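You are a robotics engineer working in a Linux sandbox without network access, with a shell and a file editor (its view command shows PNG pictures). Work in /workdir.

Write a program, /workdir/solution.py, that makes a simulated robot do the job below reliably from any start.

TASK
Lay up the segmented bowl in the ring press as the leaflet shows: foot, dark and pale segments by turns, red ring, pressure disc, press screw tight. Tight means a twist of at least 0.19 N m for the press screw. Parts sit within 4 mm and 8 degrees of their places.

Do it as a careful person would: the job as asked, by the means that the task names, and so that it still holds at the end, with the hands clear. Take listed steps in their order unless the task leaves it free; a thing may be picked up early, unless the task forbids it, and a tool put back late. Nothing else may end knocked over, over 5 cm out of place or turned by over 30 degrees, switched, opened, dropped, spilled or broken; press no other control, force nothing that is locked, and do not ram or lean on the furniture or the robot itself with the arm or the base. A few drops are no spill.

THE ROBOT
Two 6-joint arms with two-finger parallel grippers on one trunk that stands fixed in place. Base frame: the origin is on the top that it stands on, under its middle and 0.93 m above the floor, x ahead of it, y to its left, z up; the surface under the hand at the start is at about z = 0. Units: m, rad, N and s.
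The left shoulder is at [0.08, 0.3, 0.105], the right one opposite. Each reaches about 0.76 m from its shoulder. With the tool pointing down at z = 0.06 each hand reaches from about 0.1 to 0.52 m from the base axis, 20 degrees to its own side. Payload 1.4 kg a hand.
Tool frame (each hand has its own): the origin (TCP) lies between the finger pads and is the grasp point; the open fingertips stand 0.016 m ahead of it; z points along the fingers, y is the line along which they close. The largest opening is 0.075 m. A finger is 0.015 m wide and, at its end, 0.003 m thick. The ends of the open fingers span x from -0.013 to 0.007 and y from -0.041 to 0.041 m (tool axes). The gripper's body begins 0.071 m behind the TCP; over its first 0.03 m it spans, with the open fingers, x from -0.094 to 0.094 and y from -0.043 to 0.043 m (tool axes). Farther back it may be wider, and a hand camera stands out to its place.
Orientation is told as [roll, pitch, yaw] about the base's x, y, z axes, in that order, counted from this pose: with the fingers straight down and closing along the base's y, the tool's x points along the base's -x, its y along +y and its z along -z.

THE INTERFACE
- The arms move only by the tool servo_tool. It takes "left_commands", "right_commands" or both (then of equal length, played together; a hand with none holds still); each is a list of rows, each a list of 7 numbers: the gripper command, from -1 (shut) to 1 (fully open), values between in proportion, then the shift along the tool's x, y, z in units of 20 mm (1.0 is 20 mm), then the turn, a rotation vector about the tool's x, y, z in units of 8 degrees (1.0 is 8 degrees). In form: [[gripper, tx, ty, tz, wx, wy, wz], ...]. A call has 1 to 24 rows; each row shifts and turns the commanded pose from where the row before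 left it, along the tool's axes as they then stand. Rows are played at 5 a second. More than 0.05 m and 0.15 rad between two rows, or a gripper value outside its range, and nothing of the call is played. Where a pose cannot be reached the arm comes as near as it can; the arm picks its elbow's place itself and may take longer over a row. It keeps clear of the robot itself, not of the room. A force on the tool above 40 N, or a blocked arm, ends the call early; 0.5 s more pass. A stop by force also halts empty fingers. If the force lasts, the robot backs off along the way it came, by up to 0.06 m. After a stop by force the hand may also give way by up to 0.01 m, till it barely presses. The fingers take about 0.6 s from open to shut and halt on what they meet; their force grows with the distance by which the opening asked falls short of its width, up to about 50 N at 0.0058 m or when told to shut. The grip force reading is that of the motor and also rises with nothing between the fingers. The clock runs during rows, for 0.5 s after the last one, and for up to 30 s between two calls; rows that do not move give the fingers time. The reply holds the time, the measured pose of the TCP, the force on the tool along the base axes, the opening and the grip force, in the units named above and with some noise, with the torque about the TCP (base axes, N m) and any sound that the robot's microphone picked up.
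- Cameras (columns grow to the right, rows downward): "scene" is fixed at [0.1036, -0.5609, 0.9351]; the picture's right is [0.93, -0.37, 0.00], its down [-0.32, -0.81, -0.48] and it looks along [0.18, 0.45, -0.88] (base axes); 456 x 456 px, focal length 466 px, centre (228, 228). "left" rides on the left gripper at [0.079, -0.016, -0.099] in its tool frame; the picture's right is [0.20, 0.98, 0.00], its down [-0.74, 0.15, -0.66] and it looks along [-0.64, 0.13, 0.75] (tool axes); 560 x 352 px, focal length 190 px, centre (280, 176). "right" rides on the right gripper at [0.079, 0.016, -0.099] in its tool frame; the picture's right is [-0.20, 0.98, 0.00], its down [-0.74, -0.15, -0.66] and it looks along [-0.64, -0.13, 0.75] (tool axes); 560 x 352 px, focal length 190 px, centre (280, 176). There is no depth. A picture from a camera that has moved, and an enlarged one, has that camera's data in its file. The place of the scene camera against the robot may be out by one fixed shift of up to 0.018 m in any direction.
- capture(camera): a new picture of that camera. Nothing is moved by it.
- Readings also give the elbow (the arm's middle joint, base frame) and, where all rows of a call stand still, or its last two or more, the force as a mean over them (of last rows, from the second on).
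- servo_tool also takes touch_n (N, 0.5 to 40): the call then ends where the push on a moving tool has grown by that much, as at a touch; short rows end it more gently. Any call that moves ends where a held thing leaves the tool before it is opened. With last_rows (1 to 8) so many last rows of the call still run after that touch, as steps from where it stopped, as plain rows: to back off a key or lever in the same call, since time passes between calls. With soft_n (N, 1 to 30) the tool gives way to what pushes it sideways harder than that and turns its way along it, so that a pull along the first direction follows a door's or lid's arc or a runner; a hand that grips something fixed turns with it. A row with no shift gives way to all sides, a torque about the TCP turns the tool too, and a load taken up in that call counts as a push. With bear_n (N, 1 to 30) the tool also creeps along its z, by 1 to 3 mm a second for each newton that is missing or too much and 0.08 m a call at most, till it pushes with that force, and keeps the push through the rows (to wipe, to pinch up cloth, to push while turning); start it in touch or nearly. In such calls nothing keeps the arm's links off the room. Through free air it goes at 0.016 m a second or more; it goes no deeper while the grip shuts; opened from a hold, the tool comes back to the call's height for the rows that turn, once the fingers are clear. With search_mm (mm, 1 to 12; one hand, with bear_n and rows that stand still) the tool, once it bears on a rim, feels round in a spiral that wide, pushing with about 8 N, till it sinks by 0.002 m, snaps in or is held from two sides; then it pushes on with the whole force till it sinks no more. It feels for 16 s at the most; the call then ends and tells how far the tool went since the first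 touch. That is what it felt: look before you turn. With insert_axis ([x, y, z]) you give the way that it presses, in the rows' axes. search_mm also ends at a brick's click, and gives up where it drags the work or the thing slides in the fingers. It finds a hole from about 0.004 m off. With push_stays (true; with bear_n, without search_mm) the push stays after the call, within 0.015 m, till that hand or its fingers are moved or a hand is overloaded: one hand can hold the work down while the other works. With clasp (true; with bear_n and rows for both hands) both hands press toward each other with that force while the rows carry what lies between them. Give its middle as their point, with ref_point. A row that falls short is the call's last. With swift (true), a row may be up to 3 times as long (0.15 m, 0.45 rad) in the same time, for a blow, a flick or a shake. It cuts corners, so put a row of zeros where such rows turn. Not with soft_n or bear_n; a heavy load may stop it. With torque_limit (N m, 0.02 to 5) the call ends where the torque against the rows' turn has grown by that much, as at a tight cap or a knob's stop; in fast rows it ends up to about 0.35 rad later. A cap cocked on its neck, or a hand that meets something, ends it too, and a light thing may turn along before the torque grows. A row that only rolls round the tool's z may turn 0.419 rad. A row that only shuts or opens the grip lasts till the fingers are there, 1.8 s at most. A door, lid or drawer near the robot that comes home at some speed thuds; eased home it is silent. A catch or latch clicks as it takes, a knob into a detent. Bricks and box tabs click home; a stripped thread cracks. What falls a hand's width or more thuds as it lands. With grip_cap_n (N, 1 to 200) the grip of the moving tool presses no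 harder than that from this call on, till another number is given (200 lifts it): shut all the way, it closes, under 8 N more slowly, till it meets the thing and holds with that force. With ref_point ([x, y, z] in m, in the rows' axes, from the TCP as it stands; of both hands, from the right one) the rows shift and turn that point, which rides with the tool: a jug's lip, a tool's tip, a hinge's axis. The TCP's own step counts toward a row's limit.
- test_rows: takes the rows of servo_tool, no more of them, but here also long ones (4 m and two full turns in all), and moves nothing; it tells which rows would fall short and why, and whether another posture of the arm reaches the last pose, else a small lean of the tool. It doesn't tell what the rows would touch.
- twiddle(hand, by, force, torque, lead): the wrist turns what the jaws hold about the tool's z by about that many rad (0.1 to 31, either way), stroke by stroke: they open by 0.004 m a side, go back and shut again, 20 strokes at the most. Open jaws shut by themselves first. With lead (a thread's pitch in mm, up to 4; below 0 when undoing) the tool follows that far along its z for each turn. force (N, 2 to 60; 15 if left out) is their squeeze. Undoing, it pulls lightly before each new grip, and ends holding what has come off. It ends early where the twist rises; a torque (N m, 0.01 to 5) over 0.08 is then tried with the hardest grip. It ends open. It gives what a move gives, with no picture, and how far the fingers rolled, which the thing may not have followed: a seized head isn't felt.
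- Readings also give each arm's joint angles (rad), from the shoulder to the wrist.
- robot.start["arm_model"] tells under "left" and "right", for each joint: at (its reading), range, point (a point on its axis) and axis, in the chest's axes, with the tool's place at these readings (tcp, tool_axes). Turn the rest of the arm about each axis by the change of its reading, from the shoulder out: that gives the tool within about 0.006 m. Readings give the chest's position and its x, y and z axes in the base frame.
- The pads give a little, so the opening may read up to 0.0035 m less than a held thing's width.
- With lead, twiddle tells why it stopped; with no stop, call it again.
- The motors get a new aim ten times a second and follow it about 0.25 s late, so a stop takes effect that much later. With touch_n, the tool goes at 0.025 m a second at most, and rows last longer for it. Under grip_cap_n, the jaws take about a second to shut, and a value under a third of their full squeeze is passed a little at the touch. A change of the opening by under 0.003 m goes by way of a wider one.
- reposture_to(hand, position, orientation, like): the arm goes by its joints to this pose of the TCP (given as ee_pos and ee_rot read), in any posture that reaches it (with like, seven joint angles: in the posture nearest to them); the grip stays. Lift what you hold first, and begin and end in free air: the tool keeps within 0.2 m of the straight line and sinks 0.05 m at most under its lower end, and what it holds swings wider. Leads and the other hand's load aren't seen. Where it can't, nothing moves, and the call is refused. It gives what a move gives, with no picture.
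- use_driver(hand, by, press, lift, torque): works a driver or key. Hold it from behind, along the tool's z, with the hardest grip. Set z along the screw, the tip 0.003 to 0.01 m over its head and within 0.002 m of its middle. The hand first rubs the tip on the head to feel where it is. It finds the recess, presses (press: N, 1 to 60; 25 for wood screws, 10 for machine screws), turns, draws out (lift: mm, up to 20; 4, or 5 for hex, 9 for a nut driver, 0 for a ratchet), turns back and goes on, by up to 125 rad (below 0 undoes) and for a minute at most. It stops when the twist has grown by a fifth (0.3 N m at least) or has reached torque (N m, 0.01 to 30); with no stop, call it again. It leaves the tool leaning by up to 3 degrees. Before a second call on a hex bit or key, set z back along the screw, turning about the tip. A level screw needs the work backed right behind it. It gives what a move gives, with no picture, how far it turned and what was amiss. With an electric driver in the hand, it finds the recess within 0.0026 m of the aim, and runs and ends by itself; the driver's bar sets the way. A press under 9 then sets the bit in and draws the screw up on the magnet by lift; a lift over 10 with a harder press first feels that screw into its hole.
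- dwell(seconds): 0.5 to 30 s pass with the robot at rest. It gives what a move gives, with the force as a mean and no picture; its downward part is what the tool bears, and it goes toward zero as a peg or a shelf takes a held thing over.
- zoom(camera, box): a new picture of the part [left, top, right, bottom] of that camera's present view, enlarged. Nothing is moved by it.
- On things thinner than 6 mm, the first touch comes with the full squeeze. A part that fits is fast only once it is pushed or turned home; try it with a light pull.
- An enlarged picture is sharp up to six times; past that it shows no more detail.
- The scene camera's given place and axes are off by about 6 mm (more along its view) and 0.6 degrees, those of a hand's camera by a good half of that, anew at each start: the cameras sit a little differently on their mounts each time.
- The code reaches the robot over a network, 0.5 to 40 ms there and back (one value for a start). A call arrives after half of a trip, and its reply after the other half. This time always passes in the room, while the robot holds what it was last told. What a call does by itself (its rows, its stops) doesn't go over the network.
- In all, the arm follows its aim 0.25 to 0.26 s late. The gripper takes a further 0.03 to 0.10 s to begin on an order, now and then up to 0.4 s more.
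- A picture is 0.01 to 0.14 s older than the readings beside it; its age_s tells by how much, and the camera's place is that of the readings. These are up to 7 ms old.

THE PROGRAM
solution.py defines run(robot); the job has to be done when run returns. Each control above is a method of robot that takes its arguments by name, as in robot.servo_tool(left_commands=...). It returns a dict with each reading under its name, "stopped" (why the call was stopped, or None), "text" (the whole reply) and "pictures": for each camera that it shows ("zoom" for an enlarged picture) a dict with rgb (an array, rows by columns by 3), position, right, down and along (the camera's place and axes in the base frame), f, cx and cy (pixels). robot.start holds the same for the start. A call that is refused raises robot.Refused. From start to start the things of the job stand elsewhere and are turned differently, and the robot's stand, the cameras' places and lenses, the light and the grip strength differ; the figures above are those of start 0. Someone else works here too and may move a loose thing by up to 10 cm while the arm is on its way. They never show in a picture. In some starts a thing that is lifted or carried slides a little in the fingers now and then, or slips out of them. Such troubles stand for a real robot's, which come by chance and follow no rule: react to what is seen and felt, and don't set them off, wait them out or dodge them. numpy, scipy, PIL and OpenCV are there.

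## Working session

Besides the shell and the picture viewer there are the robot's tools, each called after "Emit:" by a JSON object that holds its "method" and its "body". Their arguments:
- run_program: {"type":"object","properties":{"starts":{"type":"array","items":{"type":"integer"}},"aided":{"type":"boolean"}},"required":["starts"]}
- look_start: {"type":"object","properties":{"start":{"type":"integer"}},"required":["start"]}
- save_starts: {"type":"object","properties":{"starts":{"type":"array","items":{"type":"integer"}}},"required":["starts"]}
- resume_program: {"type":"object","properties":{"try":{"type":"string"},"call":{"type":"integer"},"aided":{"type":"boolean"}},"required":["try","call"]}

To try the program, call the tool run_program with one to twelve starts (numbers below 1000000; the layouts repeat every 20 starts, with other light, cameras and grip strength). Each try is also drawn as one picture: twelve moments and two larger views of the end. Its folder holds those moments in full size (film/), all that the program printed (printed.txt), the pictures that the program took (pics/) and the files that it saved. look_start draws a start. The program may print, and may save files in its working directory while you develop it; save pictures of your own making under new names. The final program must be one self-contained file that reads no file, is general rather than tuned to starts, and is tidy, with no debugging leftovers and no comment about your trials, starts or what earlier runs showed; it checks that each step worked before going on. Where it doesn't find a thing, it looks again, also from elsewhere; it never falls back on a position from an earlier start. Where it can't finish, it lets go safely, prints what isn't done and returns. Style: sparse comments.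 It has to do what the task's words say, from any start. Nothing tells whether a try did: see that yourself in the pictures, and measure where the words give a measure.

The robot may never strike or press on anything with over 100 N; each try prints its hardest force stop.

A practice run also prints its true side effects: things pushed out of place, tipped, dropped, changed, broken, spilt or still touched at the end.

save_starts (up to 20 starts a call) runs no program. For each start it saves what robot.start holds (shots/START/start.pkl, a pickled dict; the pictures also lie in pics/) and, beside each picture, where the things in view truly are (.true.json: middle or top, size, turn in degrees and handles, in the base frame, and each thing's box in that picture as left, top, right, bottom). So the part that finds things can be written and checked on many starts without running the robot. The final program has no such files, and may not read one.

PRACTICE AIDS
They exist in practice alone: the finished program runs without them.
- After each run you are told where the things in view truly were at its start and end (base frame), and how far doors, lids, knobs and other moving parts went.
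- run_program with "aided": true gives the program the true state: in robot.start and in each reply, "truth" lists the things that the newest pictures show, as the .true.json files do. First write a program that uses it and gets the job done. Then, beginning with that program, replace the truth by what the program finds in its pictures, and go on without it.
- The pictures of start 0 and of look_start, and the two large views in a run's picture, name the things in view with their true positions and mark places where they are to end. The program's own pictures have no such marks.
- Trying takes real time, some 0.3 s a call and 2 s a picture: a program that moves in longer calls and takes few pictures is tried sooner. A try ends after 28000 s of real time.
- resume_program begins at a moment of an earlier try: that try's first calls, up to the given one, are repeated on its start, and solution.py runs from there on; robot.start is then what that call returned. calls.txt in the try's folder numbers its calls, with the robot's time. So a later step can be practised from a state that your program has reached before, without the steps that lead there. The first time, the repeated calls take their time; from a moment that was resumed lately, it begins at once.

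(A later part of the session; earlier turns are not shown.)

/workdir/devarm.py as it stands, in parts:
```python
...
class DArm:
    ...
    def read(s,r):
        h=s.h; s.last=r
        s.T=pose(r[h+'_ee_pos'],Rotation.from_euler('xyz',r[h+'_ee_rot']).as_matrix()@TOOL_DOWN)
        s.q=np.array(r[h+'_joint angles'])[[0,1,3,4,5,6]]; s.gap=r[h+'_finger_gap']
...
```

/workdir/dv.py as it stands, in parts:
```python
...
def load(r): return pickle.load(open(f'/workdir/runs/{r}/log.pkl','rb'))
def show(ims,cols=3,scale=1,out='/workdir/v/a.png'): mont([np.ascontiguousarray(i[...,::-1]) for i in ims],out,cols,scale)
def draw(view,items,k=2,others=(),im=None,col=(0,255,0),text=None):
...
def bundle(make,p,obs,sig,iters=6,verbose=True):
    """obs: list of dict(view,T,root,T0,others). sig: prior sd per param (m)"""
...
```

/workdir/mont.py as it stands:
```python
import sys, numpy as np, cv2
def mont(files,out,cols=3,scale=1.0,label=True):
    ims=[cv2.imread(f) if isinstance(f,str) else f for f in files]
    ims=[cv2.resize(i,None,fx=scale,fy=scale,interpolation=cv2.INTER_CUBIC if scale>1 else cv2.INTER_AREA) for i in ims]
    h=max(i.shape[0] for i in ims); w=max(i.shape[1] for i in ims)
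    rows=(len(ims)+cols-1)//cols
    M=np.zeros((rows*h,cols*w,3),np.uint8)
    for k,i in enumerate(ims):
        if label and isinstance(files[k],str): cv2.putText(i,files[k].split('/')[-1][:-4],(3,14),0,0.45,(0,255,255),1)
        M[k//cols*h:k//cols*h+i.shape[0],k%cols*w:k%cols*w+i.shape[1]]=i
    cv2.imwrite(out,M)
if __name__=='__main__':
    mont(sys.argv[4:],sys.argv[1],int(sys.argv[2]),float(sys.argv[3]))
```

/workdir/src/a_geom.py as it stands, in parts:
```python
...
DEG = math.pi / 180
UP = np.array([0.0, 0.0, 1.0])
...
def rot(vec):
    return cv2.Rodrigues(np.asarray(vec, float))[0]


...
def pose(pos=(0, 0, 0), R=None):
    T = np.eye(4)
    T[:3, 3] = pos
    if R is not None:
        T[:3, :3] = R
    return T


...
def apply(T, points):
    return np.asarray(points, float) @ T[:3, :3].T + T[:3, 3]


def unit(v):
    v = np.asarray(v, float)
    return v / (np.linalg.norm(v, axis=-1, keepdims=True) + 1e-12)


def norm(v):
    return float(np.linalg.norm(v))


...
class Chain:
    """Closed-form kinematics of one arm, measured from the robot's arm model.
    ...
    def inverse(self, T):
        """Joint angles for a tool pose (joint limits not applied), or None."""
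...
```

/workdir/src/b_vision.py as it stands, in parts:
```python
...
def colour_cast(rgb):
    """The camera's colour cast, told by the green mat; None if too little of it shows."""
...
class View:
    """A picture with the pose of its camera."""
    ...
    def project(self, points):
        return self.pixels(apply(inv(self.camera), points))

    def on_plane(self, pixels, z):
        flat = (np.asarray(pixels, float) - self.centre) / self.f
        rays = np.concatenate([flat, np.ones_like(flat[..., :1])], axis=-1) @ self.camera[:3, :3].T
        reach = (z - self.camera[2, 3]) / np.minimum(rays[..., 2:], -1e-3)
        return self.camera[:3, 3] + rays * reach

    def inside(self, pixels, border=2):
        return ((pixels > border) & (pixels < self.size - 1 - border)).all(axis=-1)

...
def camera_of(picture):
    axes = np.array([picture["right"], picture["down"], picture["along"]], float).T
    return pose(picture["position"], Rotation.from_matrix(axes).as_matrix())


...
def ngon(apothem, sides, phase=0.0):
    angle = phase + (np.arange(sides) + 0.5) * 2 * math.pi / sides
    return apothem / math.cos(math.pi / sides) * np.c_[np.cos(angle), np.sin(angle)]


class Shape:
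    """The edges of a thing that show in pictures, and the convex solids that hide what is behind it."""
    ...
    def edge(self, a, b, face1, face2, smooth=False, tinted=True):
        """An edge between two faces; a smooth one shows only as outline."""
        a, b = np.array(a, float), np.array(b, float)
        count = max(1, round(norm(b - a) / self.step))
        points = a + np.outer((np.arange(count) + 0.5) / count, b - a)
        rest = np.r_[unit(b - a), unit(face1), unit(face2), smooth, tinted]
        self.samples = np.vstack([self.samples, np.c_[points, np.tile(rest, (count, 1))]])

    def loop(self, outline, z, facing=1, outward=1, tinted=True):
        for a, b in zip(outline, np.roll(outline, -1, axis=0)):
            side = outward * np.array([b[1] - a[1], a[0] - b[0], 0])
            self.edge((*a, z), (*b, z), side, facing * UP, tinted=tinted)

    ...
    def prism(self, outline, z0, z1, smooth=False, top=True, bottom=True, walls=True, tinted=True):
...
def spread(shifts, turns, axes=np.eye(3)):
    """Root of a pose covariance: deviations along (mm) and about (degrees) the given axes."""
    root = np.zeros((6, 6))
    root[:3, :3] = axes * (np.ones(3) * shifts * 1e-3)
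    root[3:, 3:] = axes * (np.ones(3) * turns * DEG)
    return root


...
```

```bash
cd /workdir; cat > t9.py <<'EOF'
from dv import *
for s in (0,1,3,6,16,19):
    D=load('007_start%d'%s); M=D['moves']; st=D['start']
    h=M[-1]['h']; c=Chain(st['arm_model'][h],np.array(st['chest position']))
    M=[m for m in M if m['h']==h]
    print('start',s,h)
    E=[]
    for i,m in enumerate(M):
        if 'want' not in m: continue
        qw=c.inverse(m['want']); q=c.inverse(m['T']); qp=c.inverse(M[i-1]['T']); qc=c.inverse(m['cmd'])
        E.append(np.r_[(qw-qp)/DEG,(q-qp)/DEG,(q-qc)/DEG,(m['T'][:3,3]-m['want'][:3,3])*1e3,(m['T'][:3,3]-m['cmd'][:3,3])*1e3])
    E=np.array(E)
    if s in (0,3):
        for e in E[:16]: print(e[:6],e[6:12],e[12:18])
    print('err vs want',E[:,18:21].mean(0),E[:,18:21].std(0),'vs cmd',E[:24,21:].mean(0),E[:24,21:].std(0),E[24:,21:].mean(0),E[24:,21:].std(0))
    print('joint err vs want',(E[:,6:12]-E[:,:6]).mean(0),(E[:,6:12]-E[:,:6]).std(0),'cmd',E[:24,12:18].std(0))
EOF
python t9.py
```

```text
start 0 left
[ 0.1   0.54 -0.76  0.59  0.53 -1.28] [ 0.11  0.63 -0.82  0.41  0.44 -1.07] [-0.08 -0.85  0.98 -0.45 -0.22  0.39]
[ 0.03 -0.28  0.21  0.06  0.12  0.95] [ 0.06 -0.06  0.    0.06  0.25  0.45] [-0.06 -0.63  0.76 -0.44 -0.09 -0.11]
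[ 0.1   0.38 -0.72  0.45 -0.01 -0.18] [-0.03  0.23 -0.74  0.39 -0.01 -0.03] [-0.19 -0.78  0.76 -0.51 -0.09  0.04]
[-0.12  0.02 -0.02  0.07 -0.19 -0.05] [-0.07  0.28 -0.46  0.29 -0.13 -0.07] [-0.14 -0.52  0.32 -0.29 -0.02  0.02]
[ 0.14  0.    0.07 -0.17  0.25  0.26] [ 0.04  0.11  0.07 -0.06  0.06  0.04] [-0.24 -0.42  0.32 -0.18 -0.21 -0.19]
[ 0.22 -0.64  1.27 -0.81  0.58 -0.52] [ 0.21  0.1  -0.03 -0.07  0.31 -0.19] [-0.25  0.32 -0.99  0.56 -0.47  0.14]
[-0.38  0.26 -0.18 -0.03 -0.5  -0.14] [-0.15 -0.16  0.75 -0.53 -0.06 -0.04] [-0.02 -0.1  -0.06  0.06 -0.04  0.24]
[-0.52 -0.28  0.74 -0.4  -0.69  0.01] [-0.4   0.06  0.57 -0.29 -0.33 -0.29] [ 0.09  0.24 -0.22  0.17  0.32 -0.06]
[ 0.14  0.23 -0.21  0.58 -0.54  1.45] [-0.02 -0.03 -0.    0.44 -0.62  1.16] [-0.07 -0.02 -0.02  0.03  0.24 -0.35]
[-0.52 -0.32 -0.39  0.05 -1.89 -0.92] [-0.34 -0.19  0.1  -0.25 -1.86 -0.56] [ 0.11  0.12  0.46 -0.25  0.26  0.01]
[ 0.57 -1.07  2.02 -1.03  2.58 -0.18] [ 0.24 -0.74  0.83 -0.38  1.94 -0.05] [-0.23  0.46 -0.74  0.4  -0.38  0.15]
[ 0.3  -0.43  0.94 -0.81  0.46 -0.03] [ 0.31 -0.37  0.91 -0.77  0.63  0.03] [-0.22  0.51 -0.77  0.44 -0.2   0.2 ]
[-0.07 -2.48  3.41 -2.08  0.25  1.25] [-0.08 -2.7   3.82 -2.26  0.02  0.7 ] [-0.23  0.28 -0.33  0.24 -0.43 -0.33]
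[ 0.04  2.02 -2.29  2.14  0.62  0.29] [ 0.04  1.05 -1.69  1.74  0.45  0.38] [-0.22 -0.68  0.27 -0.16 -0.58 -0.25]
[-0.05  0.34 -0.59  0.22 -0.32 -0.12] [ 0.04  0.38 -0.24 -0.02  0.01  0.1 ] [-0.13 -0.65  0.62 -0.4  -0.25 -0.03]
[-0.07  0.94 -1.39  0.19 -1.22  0.88] [ 0.03  1.09 -1.81  0.48 -0.83  0.48] [-0.03 -0.51  0.2  -0.12  0.14 -0.43]
err vs want [ 0.08 -0.01 -0.1 ] [0.78 0.72 1.5 ] vs cmd [0.43 0.41 0.51] [0.78 0.61 1.51] [0.17 0.37 1.01] [0.77 0.8  1.49]
joint err vs want [-0.    0.03 -0.03  0.01  0.01  0.  ] [0.14 0.35 0.46 0.32 0.23 0.27] cmd [0.11 0.48 0.55 0.35 0.24 0.24]
start 1 left
err vs want [-0.11  0.05 -0.08] [0.82 0.73 1.15] vs cmd [-0.64  0.4  -0.32] [0.59 0.69 1.33] [-0.29  0.77 -0.09] [1.49 0.68 1.05]
joint err vs want [ 0.01 -0.01  0.03 -0.    0.    0.02] [0.14 0.35 0.45 0.33 0.26 0.2 ] cmd [0.14 0.35 0.36 0.3  0.19 0.15]
start 3 right
[ 0.19  1.08 -1.87  0.58 -0.47 -1.82] [ 0.11  1.12 -1.18  0.05 -0.21 -1.87] [ 0.15 -0.12 -0.23  0.5   0.18  0.1 ]
[-0.07 -0.22  0.47 -0.29  0.01  0.26] [-0.16 -0.16  0.1  -0.18  0.    0.07] [ 0.05 -0.07 -0.59  0.61  0.17 -0.08]
[-0.1   0.31 -0.31  0.36 -0.09  0.15] [-0.12  0.1   0.06 -0.03 -0.25  0.17] [ 0.03 -0.28 -0.22  0.22  0.01 -0.07]
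[ 0.11 -0.27  0.44 -0.21 -0.12  0.56] [ 0.11  0.05  0.37 -0.25  0.   -0.01] [ 0.03  0.04 -0.29  0.19  0.14 -0.64]
[-0.09 -0.23  0.28 -0.08 -0.07  0.3 ] [ 0.14 -0.04  0.26  0.02 -0.11  0.64] [ 0.25  0.24 -0.31  0.29  0.1  -0.3 ]
[-0.45  0.04  0.01  0.28 -0.97 -0.55] [-0.43 -0.05  0.25 -0.07 -0.82 -0.14] [ 0.27  0.15 -0.07 -0.05  0.25  0.12]
[-0.05 -0.28  0.14  0.08 -0.21  0.1 ] [ 0.    0.   -0.03  0.08  0.    0.  ] [ 0.33  0.43 -0.24 -0.06  0.46  0.02]
[ 1.   -1.21  1.6  -0.71  1.46  0.22] [ 0.37 -1.33  1.74 -0.55  0.74 -0.03] [-0.31  0.31 -0.08  0.1  -0.27 -0.24]
[-0.13 -2.81  2.85 -2.65  0.23  0.82] [ 0.05 -2.85  2.88 -2.5   0.43  0.96] [-0.13  0.26 -0.05  0.24 -0.08 -0.1 ]
[-0.35  0.56 -0.7   0.72 -0.39 -0.94] [-0.17  0.01 -0.02  0.18 -0.17 -0.56] [ 0.05 -0.29  0.64 -0.3   0.14  0.28]
[ 0.1   0.28 -0.77  0.9  -0.12  0.04] [ 0.16  0.3  -0.99  0.93 -0.24 -0.35] [ 0.11 -0.27  0.42 -0.27  0.02 -0.1 ]
[-1.09  0.94 -0.69  1.49 -1.16 -0.89] [-1.16  0.5  -0.27  1.08 -1.2  -0.75] [ 0.04 -0.71  0.84 -0.67 -0.02  0.03]
[ 0.25  0.48 -0.57  0.24  0.34  0.45] [ 0.2   0.63 -0.75  0.57  0.19  0.31] [-0.01 -0.56  0.65 -0.35 -0.17 -0.12]
[ 0.24 -0.2   0.05 -0.38  0.68  0.2 ] [ 0.09  0.07 -0.25  0.05  0.39 -0.02] [-0.16 -0.29  0.35  0.08 -0.46 -0.34]
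[-0.71 -0.05 -0.59  0.71 -1.75  0.71] [-0.47  0.15 -0.76  0.51 -1.11  0.55] [ 0.07 -0.08  0.17 -0.11  0.19 -0.5 ]
[ 0.2  -0.08  0.15 -0.14  0.42  0.5 ] [ 0.12 -0.02  0.02 -0.15  0.14  0.79] [-0.02 -0.02  0.04 -0.12 -0.09 -0.21]
err vs want [ 0.02 -0.06 -0.19] [0.75 0.62 0.94] vs cmd [-0.32 -0.31  0.24] [0.67 0.73 1.09] [-0.   -0.96 -0.12] [0.56 0.34 1.23]
joint err vs want [-0.02  0.    0.04 -0.04 -0.02  0.  ] [0.17 0.23 0.3  0.27 0.23 0.25] cmd [0.18 0.31 0.37 0.3  0.23 0.24]
start 6 right
err vs want [-0.   -0.04 -0.14] [0.7  0.87 0.75] vs cmd [-0.02 -0.22 -0.8 ] [0.62 0.71 0.85] [-0.04  0.39 -0.8 ] [0.66 0.54 1.25]
joint err vs want [ 0.    0.    0.03 -0.03  0.02  0.01] [0.18 0.26 0.26 0.25 0.2  0.3 ] cmd [0.18 0.22 0.23 0.21 0.27 0.22]
start 16 left
err vs want [ 0.01  0.01 -0.11] [0.78 0.69 1.13] vs cmd [ 0.24 -0.26  0.09] [0.65 0.53 1.33] [-0.18  0.27  0.59] [0.84 0.53 1.25]
joint err vs want [-0.   -0.    0.03 -0.03  0.    0.  ] [0.14 0.31 0.44 0.36 0.23 0.22] cmd [0.11 0.47 0.51 0.37 0.25 0.22]
start 19 left
err vs want [ 0.06  0.11 -0.12] [0.72 0.75 0.87] vs cmd [-0.6  -0.37  0.07] [0.8  1.26 0.92] [ 0.01  0.04 -0.  ] [0.81 0.74 0.51]
joint err vs want [-0.02  0.01  0.02 -0.01  0.   -0.  ] [0.15 0.3  0.33 0.31 0.2  0.25] cmd [0.19 0.3  0.31 0.24 0.24 0.25]
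```

```bash
cd /workdir; cat > t9.py <<'EOF'
from dv import *
from scipy.optimize import least_squares
im=np.full((3*260,6*260,3),255,np.uint8)
for si,s in enumerate((0,1,3,6,16,19)):
    D=load('007_start%d'%s); M=D['moves']; st=D['start']
    h=M[-1]['h']; c=Chain(st['arm_model'][h],np.array(st['chest position']))
    M=[m for m in M if m['h']==h]
    X=[];Y=[]
    for i,m in enumerate(M):
        if 'want' not in m: continue
        q=c.inverse(m['T']); qp=c.inverse(M[i-1]['T']); qc=c.inverse(m['cmd'])
        X.append((qc-qp)/DEG);Y.append((q-qp)/DEG)
    X=np.array(X);Y=np.array(Y)
    out=[]
    for j in range(6):
        def res(p):
            x=X[:,j]+np.where(np.arange(48)<24,p[0],p[1])
            return Y[:,j]-np.sign(x)*np.maximum(np.abs(x)-p[2],0)
        r=least_squares(res,[0,0,.3]); out.append('%.2f/%.2f'%(r.x[2],r.fun.std()))
        if si<3:
            o=np.array([130+260*j,130+260*si]); cv2.line(im,tuple(o-[120,0]),tuple(o+[120,0]),(0,0,0)); cv2.line(im,tuple(o-[0,120]),tuple(o+[0,120]),(0,0,0))
            for k,(x,y) in enumerate(zip(X[:,j],Y[:,j])):
                if abs(x)<2.4: cv2.circle(im,tuple((o+[x*50,-(x-y)*100]).astype(int)),2,(255,0,0) if k<24 else (0,0,255),-1)
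    print(s,h,out)
cv2.imwrite('v/a.png',im)
EOF
python t9.py
```

```text
0 left ['0.15/0.09', '0.52/0.13', '0.47/0.25', '0.31/0.18', '0.25/0.11', '0.24/0.14']
1 left ['0.15/0.09', '0.51/0.15', '0.45/0.29', '0.26/0.19', '0.20/0.13', '0.21/0.13']
3 right ['0.20/0.10', '0.32/0.12', '0.31/0.17', '0.28/0.14', '0.24/0.12', '0.22/0.13']
6 right ['0.19/0.10', '0.23/0.11', '0.31/0.18', '0.29/0.18', '0.27/0.11', '0.21/0.15']
16 left ['0.16/0.08', '0.53/0.12', '0.54/0.23', '0.38/0.23', '0.23/0.13', '0.24/0.11']
19 left ['0.19/0.10', '0.31/0.12', '0.38/0.15', '0.27/0.15', '0.23/0.14', '0.23/0.13']
```

View /workdir/v/a.png

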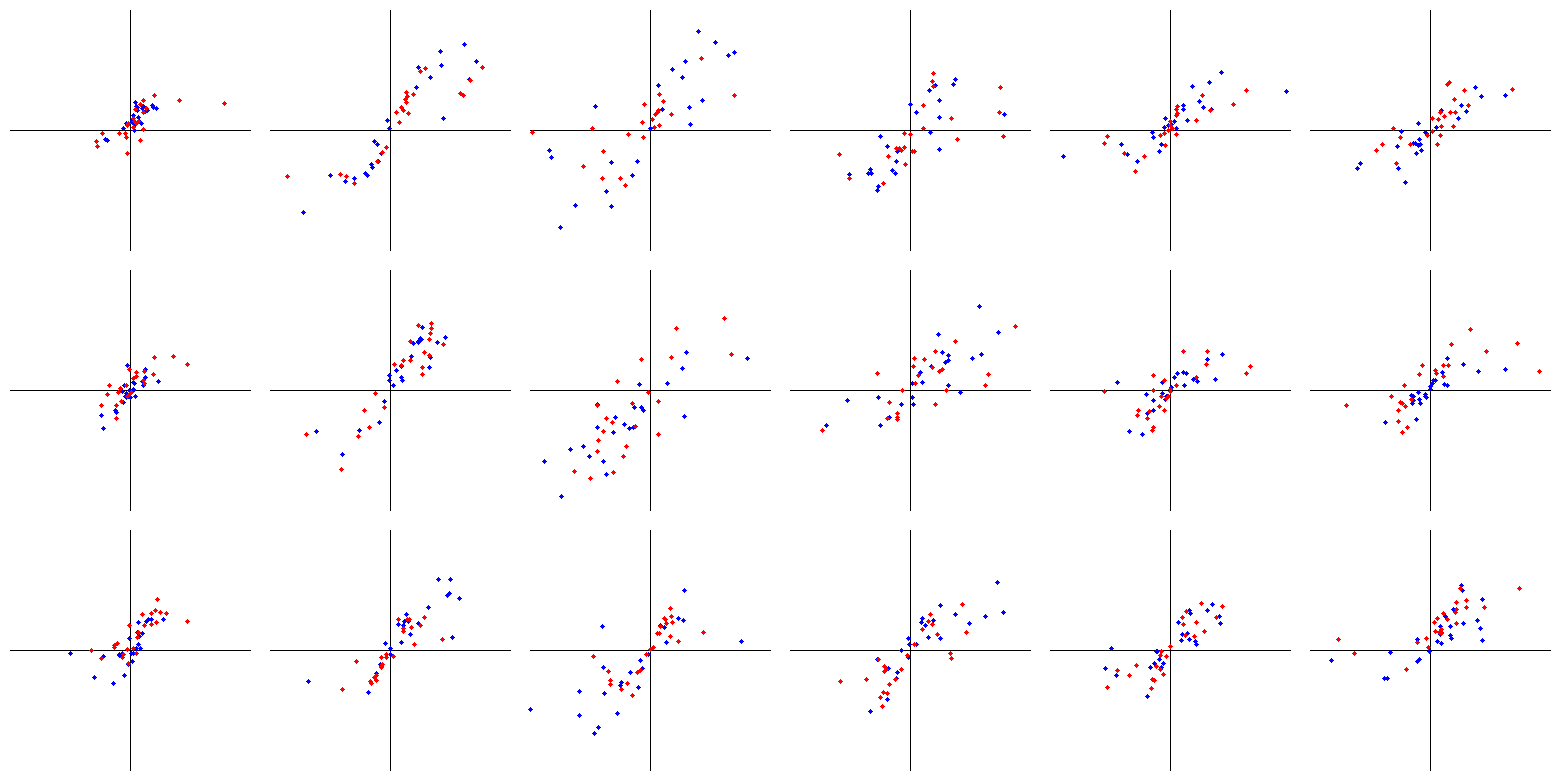

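```bash
cd /workdir; cat > t10.py <<'EOF'
from dv import *
ims=[]
for s in (0,1,3,16):
    L=load('007_start%d'%s)['log']
    ims+=[e['pic']['rgb'] for e in L if e['tag']=='screwz'][:3]
    print(s,len(ims))
show(ims,3,0.9)
EOF
python t10.py; python - <<'EOF'
import json,glob
for s in range(20):
    seen={}
    for f in glob.glob(f'/workdir/shots/{s}/pics/*.true.json'):
        for t in json.load(open(f))['things']:
            if not any(k in t['name'] for k in ('segment',)): seen[t['name']]={k:v for k,v in t.items() if k not in('box','name')}
    print(s,seen)
EOF
```

```text
0 3
1 6
3 9
16 12
0 {'eight-sided bowl foot': {'centre': [0.443, 0.14, 0.018], 'size': [0.057, 0.057, 0.012], 'yaw': 93.0, 'tilt': 0, 'foot_top_z': [0.012, 0.024]}}
1 {'eight-sided bowl foot': {'centre': [0.41, 0.147, 0.018], 'size': [0.057, 0.057, 0.012], 'yaw': -90.0, 'tilt': 0, 'foot_top_z': [0.012, 0.024]}}
2 {'eight-sided bowl foot': {'centre': [0.44, 0.267, 0.018], 'size': [0.057, 0.057, 0.012], 'yaw': 72.0, 'tilt': 0, 'foot_top_z': [0.012, 0.024]}}
3 {'eight-sided bowl foot': {'centre': [0.41, 0.047, 0.018], 'size': [0.057, 0.057, 0.012], 'yaw': -90.0, 'tilt': 0, 'foot_top_z': [0.012, 0.024]}}
4 {'eight-sided bowl foot': {'centre': [0.436, 0.15, 0.018], 'size': [0.057, 0.057, 0.012], 'yaw': 94.0, 'tilt': 0, 'foot_top_z': [0.012, 0.024]}}
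5 {'eight-sided bowl foot': {'centre': [0.462, -0.057, 0.018], 'size': [0.057, 0.057, 0.012], 'yaw': 158.0, 'tilt': 0, 'foot_top_z': [0.012, 0.024]}}
6 {'eight-sided bowl foot': {'centre': [0.41, -0.053, 0.018], 'size': [0.057, 0.057, 0.012], 'yaw': -90.0, 'tilt': 0, 'foot_top_z': [0.012, 0.024]}}
7 {'eight-sided bowl foot': {'centre': [0.437, 0.084, 0.018], 'size': [0.057, 0.057, 0.012], 'yaw': -162.0, 'tilt': 0, 'foot_top_z': [0.012, 0.024]}}
8 {'eight-sided bowl foot': {'centre': [0.423, 0.151, 0.018], 'size': [0.057, 0.057, 0.012], 'yaw': 139.0, 'tilt': 0, 'foot_top_z': [0.012, 0.024]}, 'pressure disc': {'centre': [0.443, -0.22, 0.029], 'size': [0.136, 0.136, 0.034], 'yaw': -90.0, 'tilt': 0, 'foot_top_z': [0.012, 0.046]}}
9 {'eight-sided bowl foot': {'centre': [0.452, 0.102, 0.018], 'size': [0.057, 0.057, 0.012], 'yaw': -65.0, 'tilt': 0, 'foot_top_z': [0.012, 0.024]}}
10 {'eight-sided bowl foot': {'centre': [0.469, 0.077, 0.018], 'size': [0.057, 0.057, 0.012], 'yaw': 93.0, 'tilt': 0, 'foot_top_z': [0.012, 0.024]}}
11 {'eight-sided bowl foot': {'centre': [0.389, 0.128, 0.018], 'size': [0.057, 0.057, 0.012], 'yaw': -100.0, 'tilt': 0, 'foot_top_z': [0.012, 0.024]}}
12 {'eight-sided bowl foot': {'centre': [0.421, 0.083, 0.018], 'size': [0.057, 0.057, 0.012], 'yaw': -87.0, 'tilt': 0, 'foot_top_z': [0.012, 0.024]}}
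13 {'eight-sided bowl foot': {'centre': [0.475, 0.059, 0.018], 'size': [0.057, 0.057, 0.012], 'yaw': -61.0, 'tilt': 0, 'foot_top_z': [0.012, 0.024]}}
14 {'eight-sided bowl foot': {'centre': [0.41, 0.047, 0.018], 'size': [0.057, 0.057, 0.012], 'yaw': -90.0, 'tilt': 0, 'foot_top_z': [0.012, 0.024]}}
15 {'eight-sided bowl foot': {'centre': [0.41, 0.147, 0.018], 'size': [0.057, 0.057, 0.012], 'yaw': -90.0, 'tilt': 0, 'foot_top_z': [0.012, 0.024]}}
16 {'eight-sided bowl foot': {'centre': [0.41, 0.147, 0.018], 'size': [0.057, 0.057, 0.012], 'yaw': -90.0, 'tilt': 0, 'foot_top_z': [0.012, 0.024]}}
17 {'eight-sided bowl foot': {'centre': [0.407, 0.045, 0.018], 'size': [0.057, 0.057, 0.012], 'yaw': -174.0, 'tilt': 0, 'foot_top_z': [0.012, 0.024]}}
18 {'eight-sided bowl foot': {'centre': [0.41, 0.047, 0.018], 'size': [0.057, 0.057, 0.012], 'yaw': -90.0, 'tilt': 0, 'foot_top_z': [0.012, 0.024]}}
19 {'eight-sided bowl foot': {'centre': [0.42, 0.261, 0.018], 'size': [0.057, 0.057, 0.012], 'yaw': -75.0, 'tilt': 0, 'foot_top_z': [0.012, 0.024]}}
```

View /workdir/v/a.png

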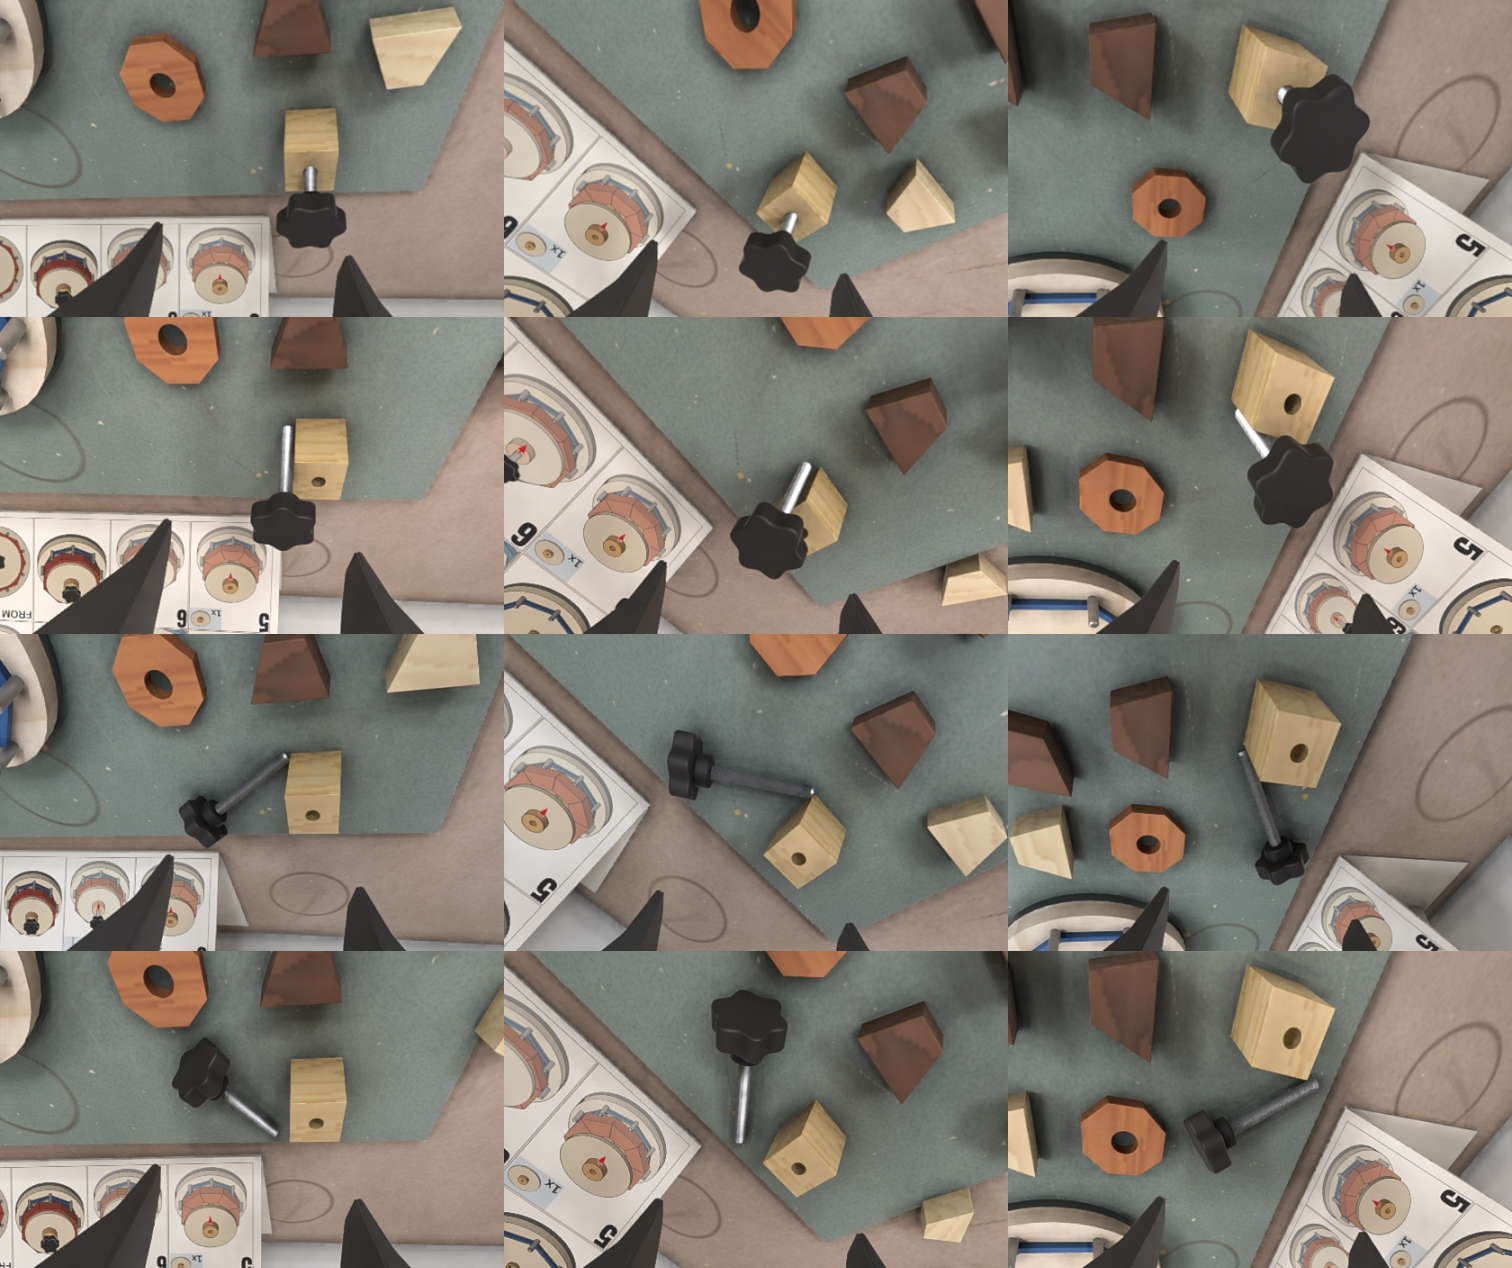

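```bash
cd /workdir; cat > t11.py <<'EOF'
from dv import *
def screw(p):
    s=Shape('black',0.002)
    a=np.arange(36)*10*DEG
    r=p['r0']+p['r6']*np.cos(6*a)+p['r12']*np.cos(12*a)
    s.step=0.01
    s.prism(r[:,None]*np.c_[np.cos(a),np.sin(a)],-p['t'],0,smooth=True,walls=False)
    s.step=0.003
    o=r[:,None]*np.c_[np.cos(a),np.sin(a)]; al=np.roll(o,-1,0)-o; fa=np.c_[al[:,1],-al[:,0],0*al[:,0]]
    for i in range(36): s.edge((*o[i],-0.011),(*o[i],-0.002),fa[i-1],fa[i],True)
    s.prism(ngon(p['br'],16),-p['bl'],-0.014,smooth=True,top=False,walls=False)
    o=ngon(p['br'],16);al=np.roll(o,-1,0)-o; fa=np.c_[al[:,1],-al[:,0],0*al[:,0]]
    for i in range(16): s.edge((*o[i],-0.022),(*o[i],-0.015),fa[i-1],fa[i],True)
    s.step=0.002
    s.prism(ngon(p['sr'],16),-0.095,-0.027,smooth=True,top=False,bottom=False,tinted=False)
    s.loop(ngon(p['tr'],16),-p['L'],-1,tinted=False)
    return s
p=dict(r0=.0215,r6=.0022,r12=0.0,t=.013,br=.009,bl=.024,sr=.004,L=.104,tr=0.0035)
obs=[]; sh=screw(p)
px={0:[((345,243),None),((300,288),None),((347,140),None)],1:[((315,225),(319,123)),((295,248),(336,165)),((315,183),(258,108))],
    3:[((222,210),(318,137)),((198,145),(343,176)),((303,257),(260,132))],16:[((222,135),(306,203)),((272,80),(262,210)),((222,210),(343,148))]}
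for s in px:
    E=[e for e in load('007_start%d'%s)['log'] if e['tag']=='screwz']
    V=[View(e['pic'],camera_of(e['pic']),colour_cast(e['pic']['rgb'])) for e in E]
    def tri(k):
        A=np.zeros((3,3));b=np.zeros(3)
        for v,q in zip(V,px[s]):
            o=v.camera[:3,3]; d=unit(v.on_plane(q[k],0)-o); M=np.eye(3)-np.outer(d,d); A+=M;b+=M@o
        return np.linalg.solve(A,b)
    K=tri(0); P=tri(1) if s else K-0.1*UP
    print(s,K*1000,P*1000,norm(K-P))
    z=unit(K-P); x=unit(np.cross([0.1,1,0.3],z)); R=np.c_[x,np.cross(z,x),z]
    for v,q in zip(V,px[s]):
        best=None
        for roll in range(0,60,10):
            T=pose(v.on_plane(q[0],K[2])+0.004*z,R@rot([0,0,roll*DEG]))
            f=Fit(v,sh,T,spread(4,4),reaches=(14,8,5,3))
            if best is None or f.score>best.score: best=f
        obs.append(dict(view=v,T=best.T,T0=best.T,root=spread(5,5),s=s))
for k in range(3):
    p=bundle(screw,p,obs,dict(r0=0.001,L=0.01),8)
    for o in obs: o['T']=Fit(o['view'],screw(p),o['T'],spread(2,3),reaches=(9,5,3)).T
for o in obs: print(o['s'],o['T'][:3,3]*1000,o['T'][:3,2],'%.2f'%o['fit'].score)
ims=[]
for o in obs:
    im=draw(o['view'],[(screw(p),o['T'])],2); u,w=(o['view'].project(apply(o['T'],[0,0,-.04]))*2).astype(int)
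    ims.append(np.pad(im,((190,190),(190,190),(0,0)))[w:w+380,u:u+380])
show(ims,4,1)
EOF
python t11.py
```

```text
0 [497.1  248.33 110.8 ] [497.1  248.33  10.8 ] 0.1
1 [488.15 226.36 105.65] [485.12 224.77  10.47] 0.09523975954382698
3 [520.47  46.33  60.09] [478.35 129.49  43.81] 0.09463329277802325
16 [476.13 157.94  33.32] [554.86 217.5   21.04] 0.0994852661994676
score 0.488 r0=21.18(0.13) r6=2.65(0.06) r12=0.01(0.07) t=13.44(0.13) br=10.62(0.14) bl=25.18(0.20) sr=4.07(0.04) L=105.62(0.63) tr=2.40(0.18)
score 0.488 r0=21.15(0.13) r6=2.66(0.06) r12=0.01(0.07) t=13.53(0.13) br=10.70(0.14) bl=25.27(0.20) sr=4.08(0.04) L=105.76(0.63) tr=2.28(0.18)
score 0.491 r0=21.13(0.13) r6=2.64(0.05) r12=0.09(0.06) t=13.57(0.13) br=10.69(0.14) bl=25.32(0.20) sr=4.10(0.04) L=105.79(0.63) tr=2.21(0.18)
0 [491.4  247.77 125.17] [-0.08  0.06  1.  ] 0.41
0 [492.99 245.52 127.63] [-0.03  0.04  1.  ] 0.46
0 [488.02 249.68 126.88] [-0.03 -0.    1.  ] 0.42
1 [478.18 227.54 122.65] [ 0.03 -0.02  1.  ] 0.57
1 [480.36 223.17 122.23] [-0.    0.01  1.  ] 0.68
1 [484.19 227.39 123.87] [0.01 0.01 1.  ] 0.57
3 [528.72  41.69  52.62] [ 0.47 -0.86  0.21] 0.46
3 [525.52  43.22  51.46] [ 0.46 -0.87  0.17] 0.47
3 [532.26  35.73  56.81] [ 0.44 -0.87  0.21] 0.61
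16 [469.01 157.3   32.23] [-0.78 -0.61  0.12] 0.41
16 [471.53 150.94  41.18] [-0.8  -0.57  0.19] 0.38
16 [471.55 155.03  38.82] [-0.8  -0.58  0.16] 0.45
```

View /workdir/v/a.png

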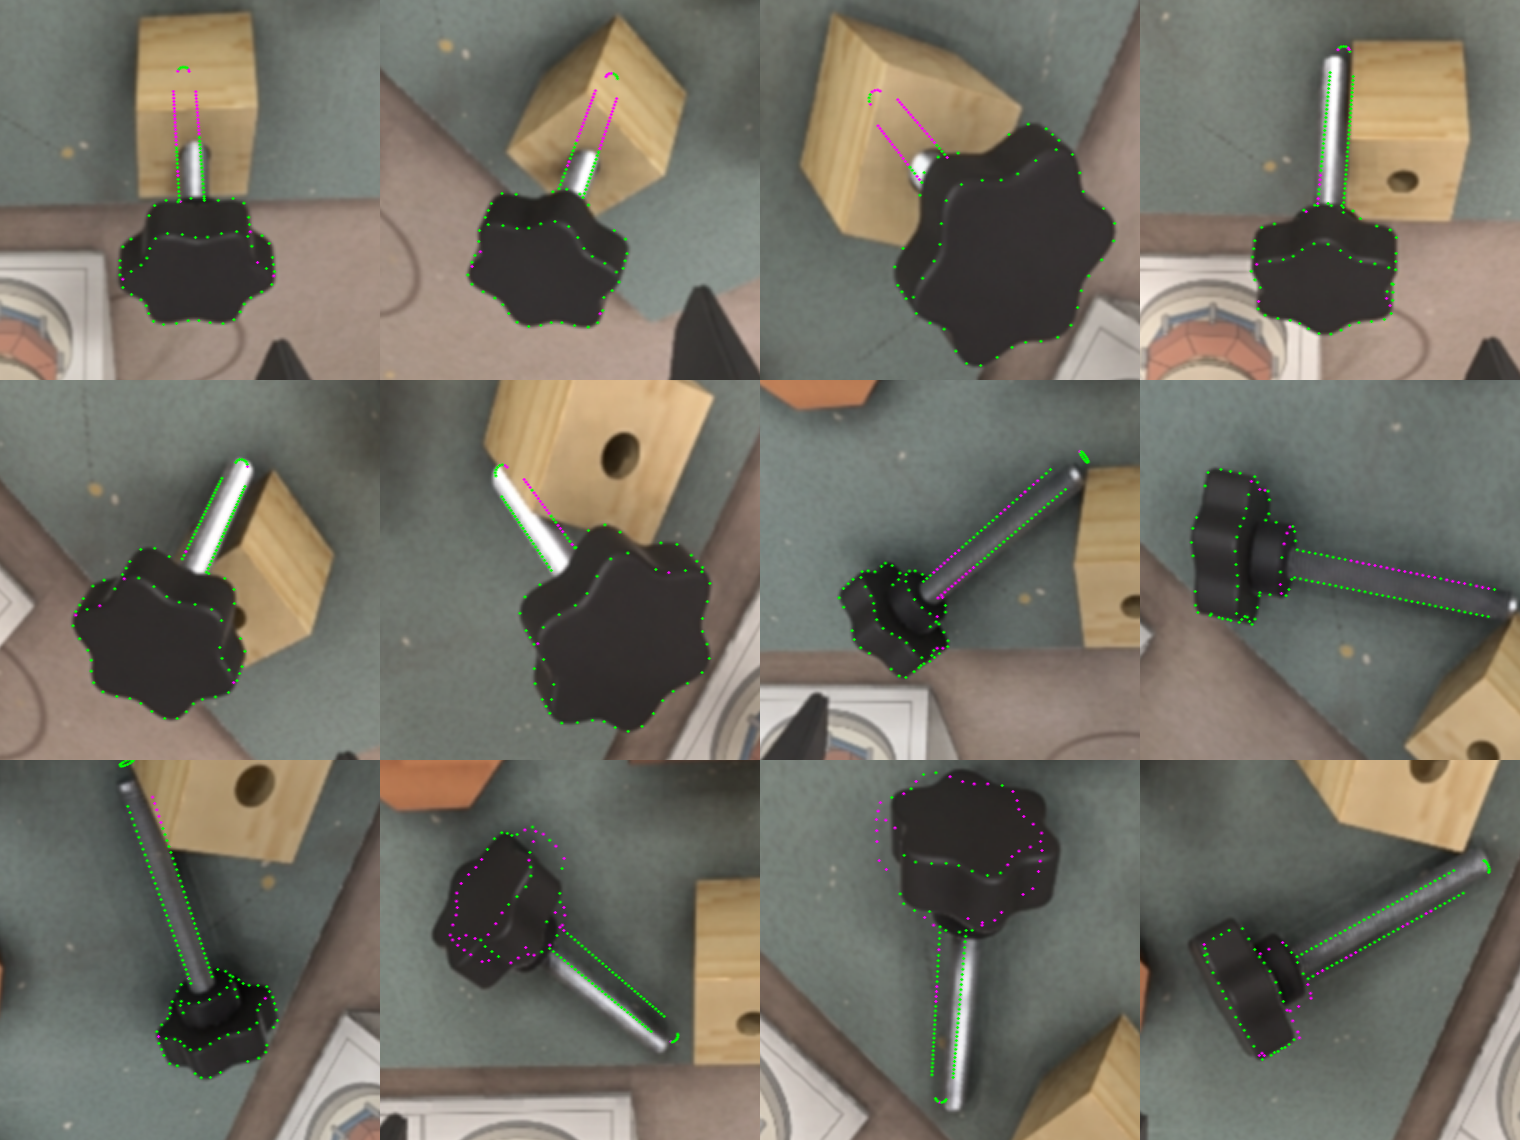

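```bash
cd /workdir; cat > t12.py <<'EOF'
src=open('t11.py').read().split("p=dict(r0")[0]; exec(src)
p=dict(r0=.0222,r6=.0028,r12=0.0,t=.014,br=.011,bl=.026,sr=.0047,L=.108,tr=0.0035)
sh=screw(p); ims=[]
px={16:[((222,135),(306,203)),((272,80),(262,210)),((222,210),(343,148))]}
for s in px:
    E=[e for e in load('007_start%d'%s)['log'] if e['tag']=='screwz']
    for e,q in zip(E,px[s]):
        v=View(e['pic'],camera_of(e['pic']),colour_cast(e['pic']['rgb'])); best=None
        for zt in (0.012,0.03):
          for dz in (0.015,0.03,0.045,0.06):
            K=v.on_plane(q[0],zt+dz); P=v.on_plane(q[1],zt)
            z=unit(K-P); x=unit(np.cross([0.1,1,0.3],z)); R=np.c_[x,np.cross(z,x),z]
            for roll in range(0,60,15):
                f=Fit(v,sh,pose(K+0.004*z,R@rot([0,0,roll*DEG])),spread(6,6),reaches=(14,8,5,3))
                if best is None or f.score>best.score: best=f
        T=best.T; print(T[:3,3]*1000,T[:3,2],apply(T,[0,0,-.108])*1000,best.score)
        im=draw(v,[(sh,T)],2); u,w=(v.project(apply(T,[0,0,-.04]))*2).astype(int)
        ims.append(np.pad(im,((190,190),(190,190),(0,0)))[w:w+380,u:u+380])
for s in (16,19,6):
    e=[e for e in load('007_start%d'%s)['log'] if e['tag']=='scenez'][1]; ims.append(cv2.resize(e['pic']['rgb'],(380,380)))
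show(ims,3,1)
EOF
python t12.py
```

```text
[467.97 155.25  41.83] [-0.79 -0.57  0.24] [552.97 216.72  16.13] 0.45028319360139923
[464.91 153.5   48.67] [-0.76 -0.62  0.19] [546.62 220.96  27.76] 0.44177248125653956
[463.28 162.3   56.32] [-0.81 -0.56  0.18] [550.27 223.23  36.74] 0.49450883939830814
```

View /workdir/v/a.png

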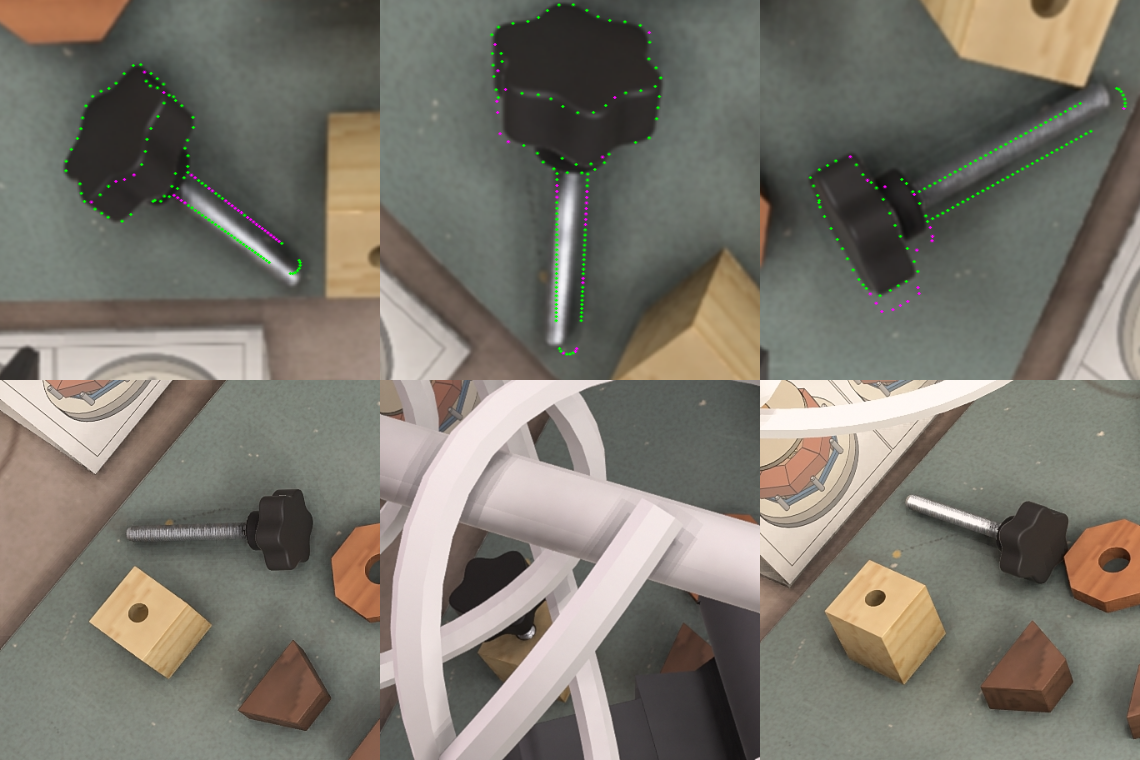

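```bash
cd /workdir; cat > t13.py <<'EOF'
from dv import *
ims=[]
for s in (0,1,3,16):
    e=[e for e in load('007_start%d'%s)['log'] if e['tag']=='scenez'][2]; ims.append(cv2.resize(e['pic']['rgb'],(380,380)))
for s in (0,1,3,6):
    py={0:0,1:0,3:-.1,6:-.2}[s]-0.01; C=[]
    for e in load('006_start%d'%s)['log']:
        if 'hand' not in e: continue
        v=View(e['pic'],camera_of(e['pic']),np.zeros(2)); P=np.array([0.49,py-0.21,0.03]); u=v.project(P)
        if v.inside(u,50): C.append((norm(v.camera[:3,3]-P)/v.f,u,e))
    C.sort(key=lambda c:c[0]); print(s,len(C))
    for c in C[:1]:
        u,w=c[1].astype(int); ims.append(cv2.resize(np.pad(c[2]['pic']['rgb'],((95,95),(95,95),(0,0)))[w:w+190,u:u+190],(380,380),interpolation=cv2.INTER_CUBIC))
show(ims,4,1)
EOF
python t13.py
```

```text
0 18
1 17
3 12
6 10
```

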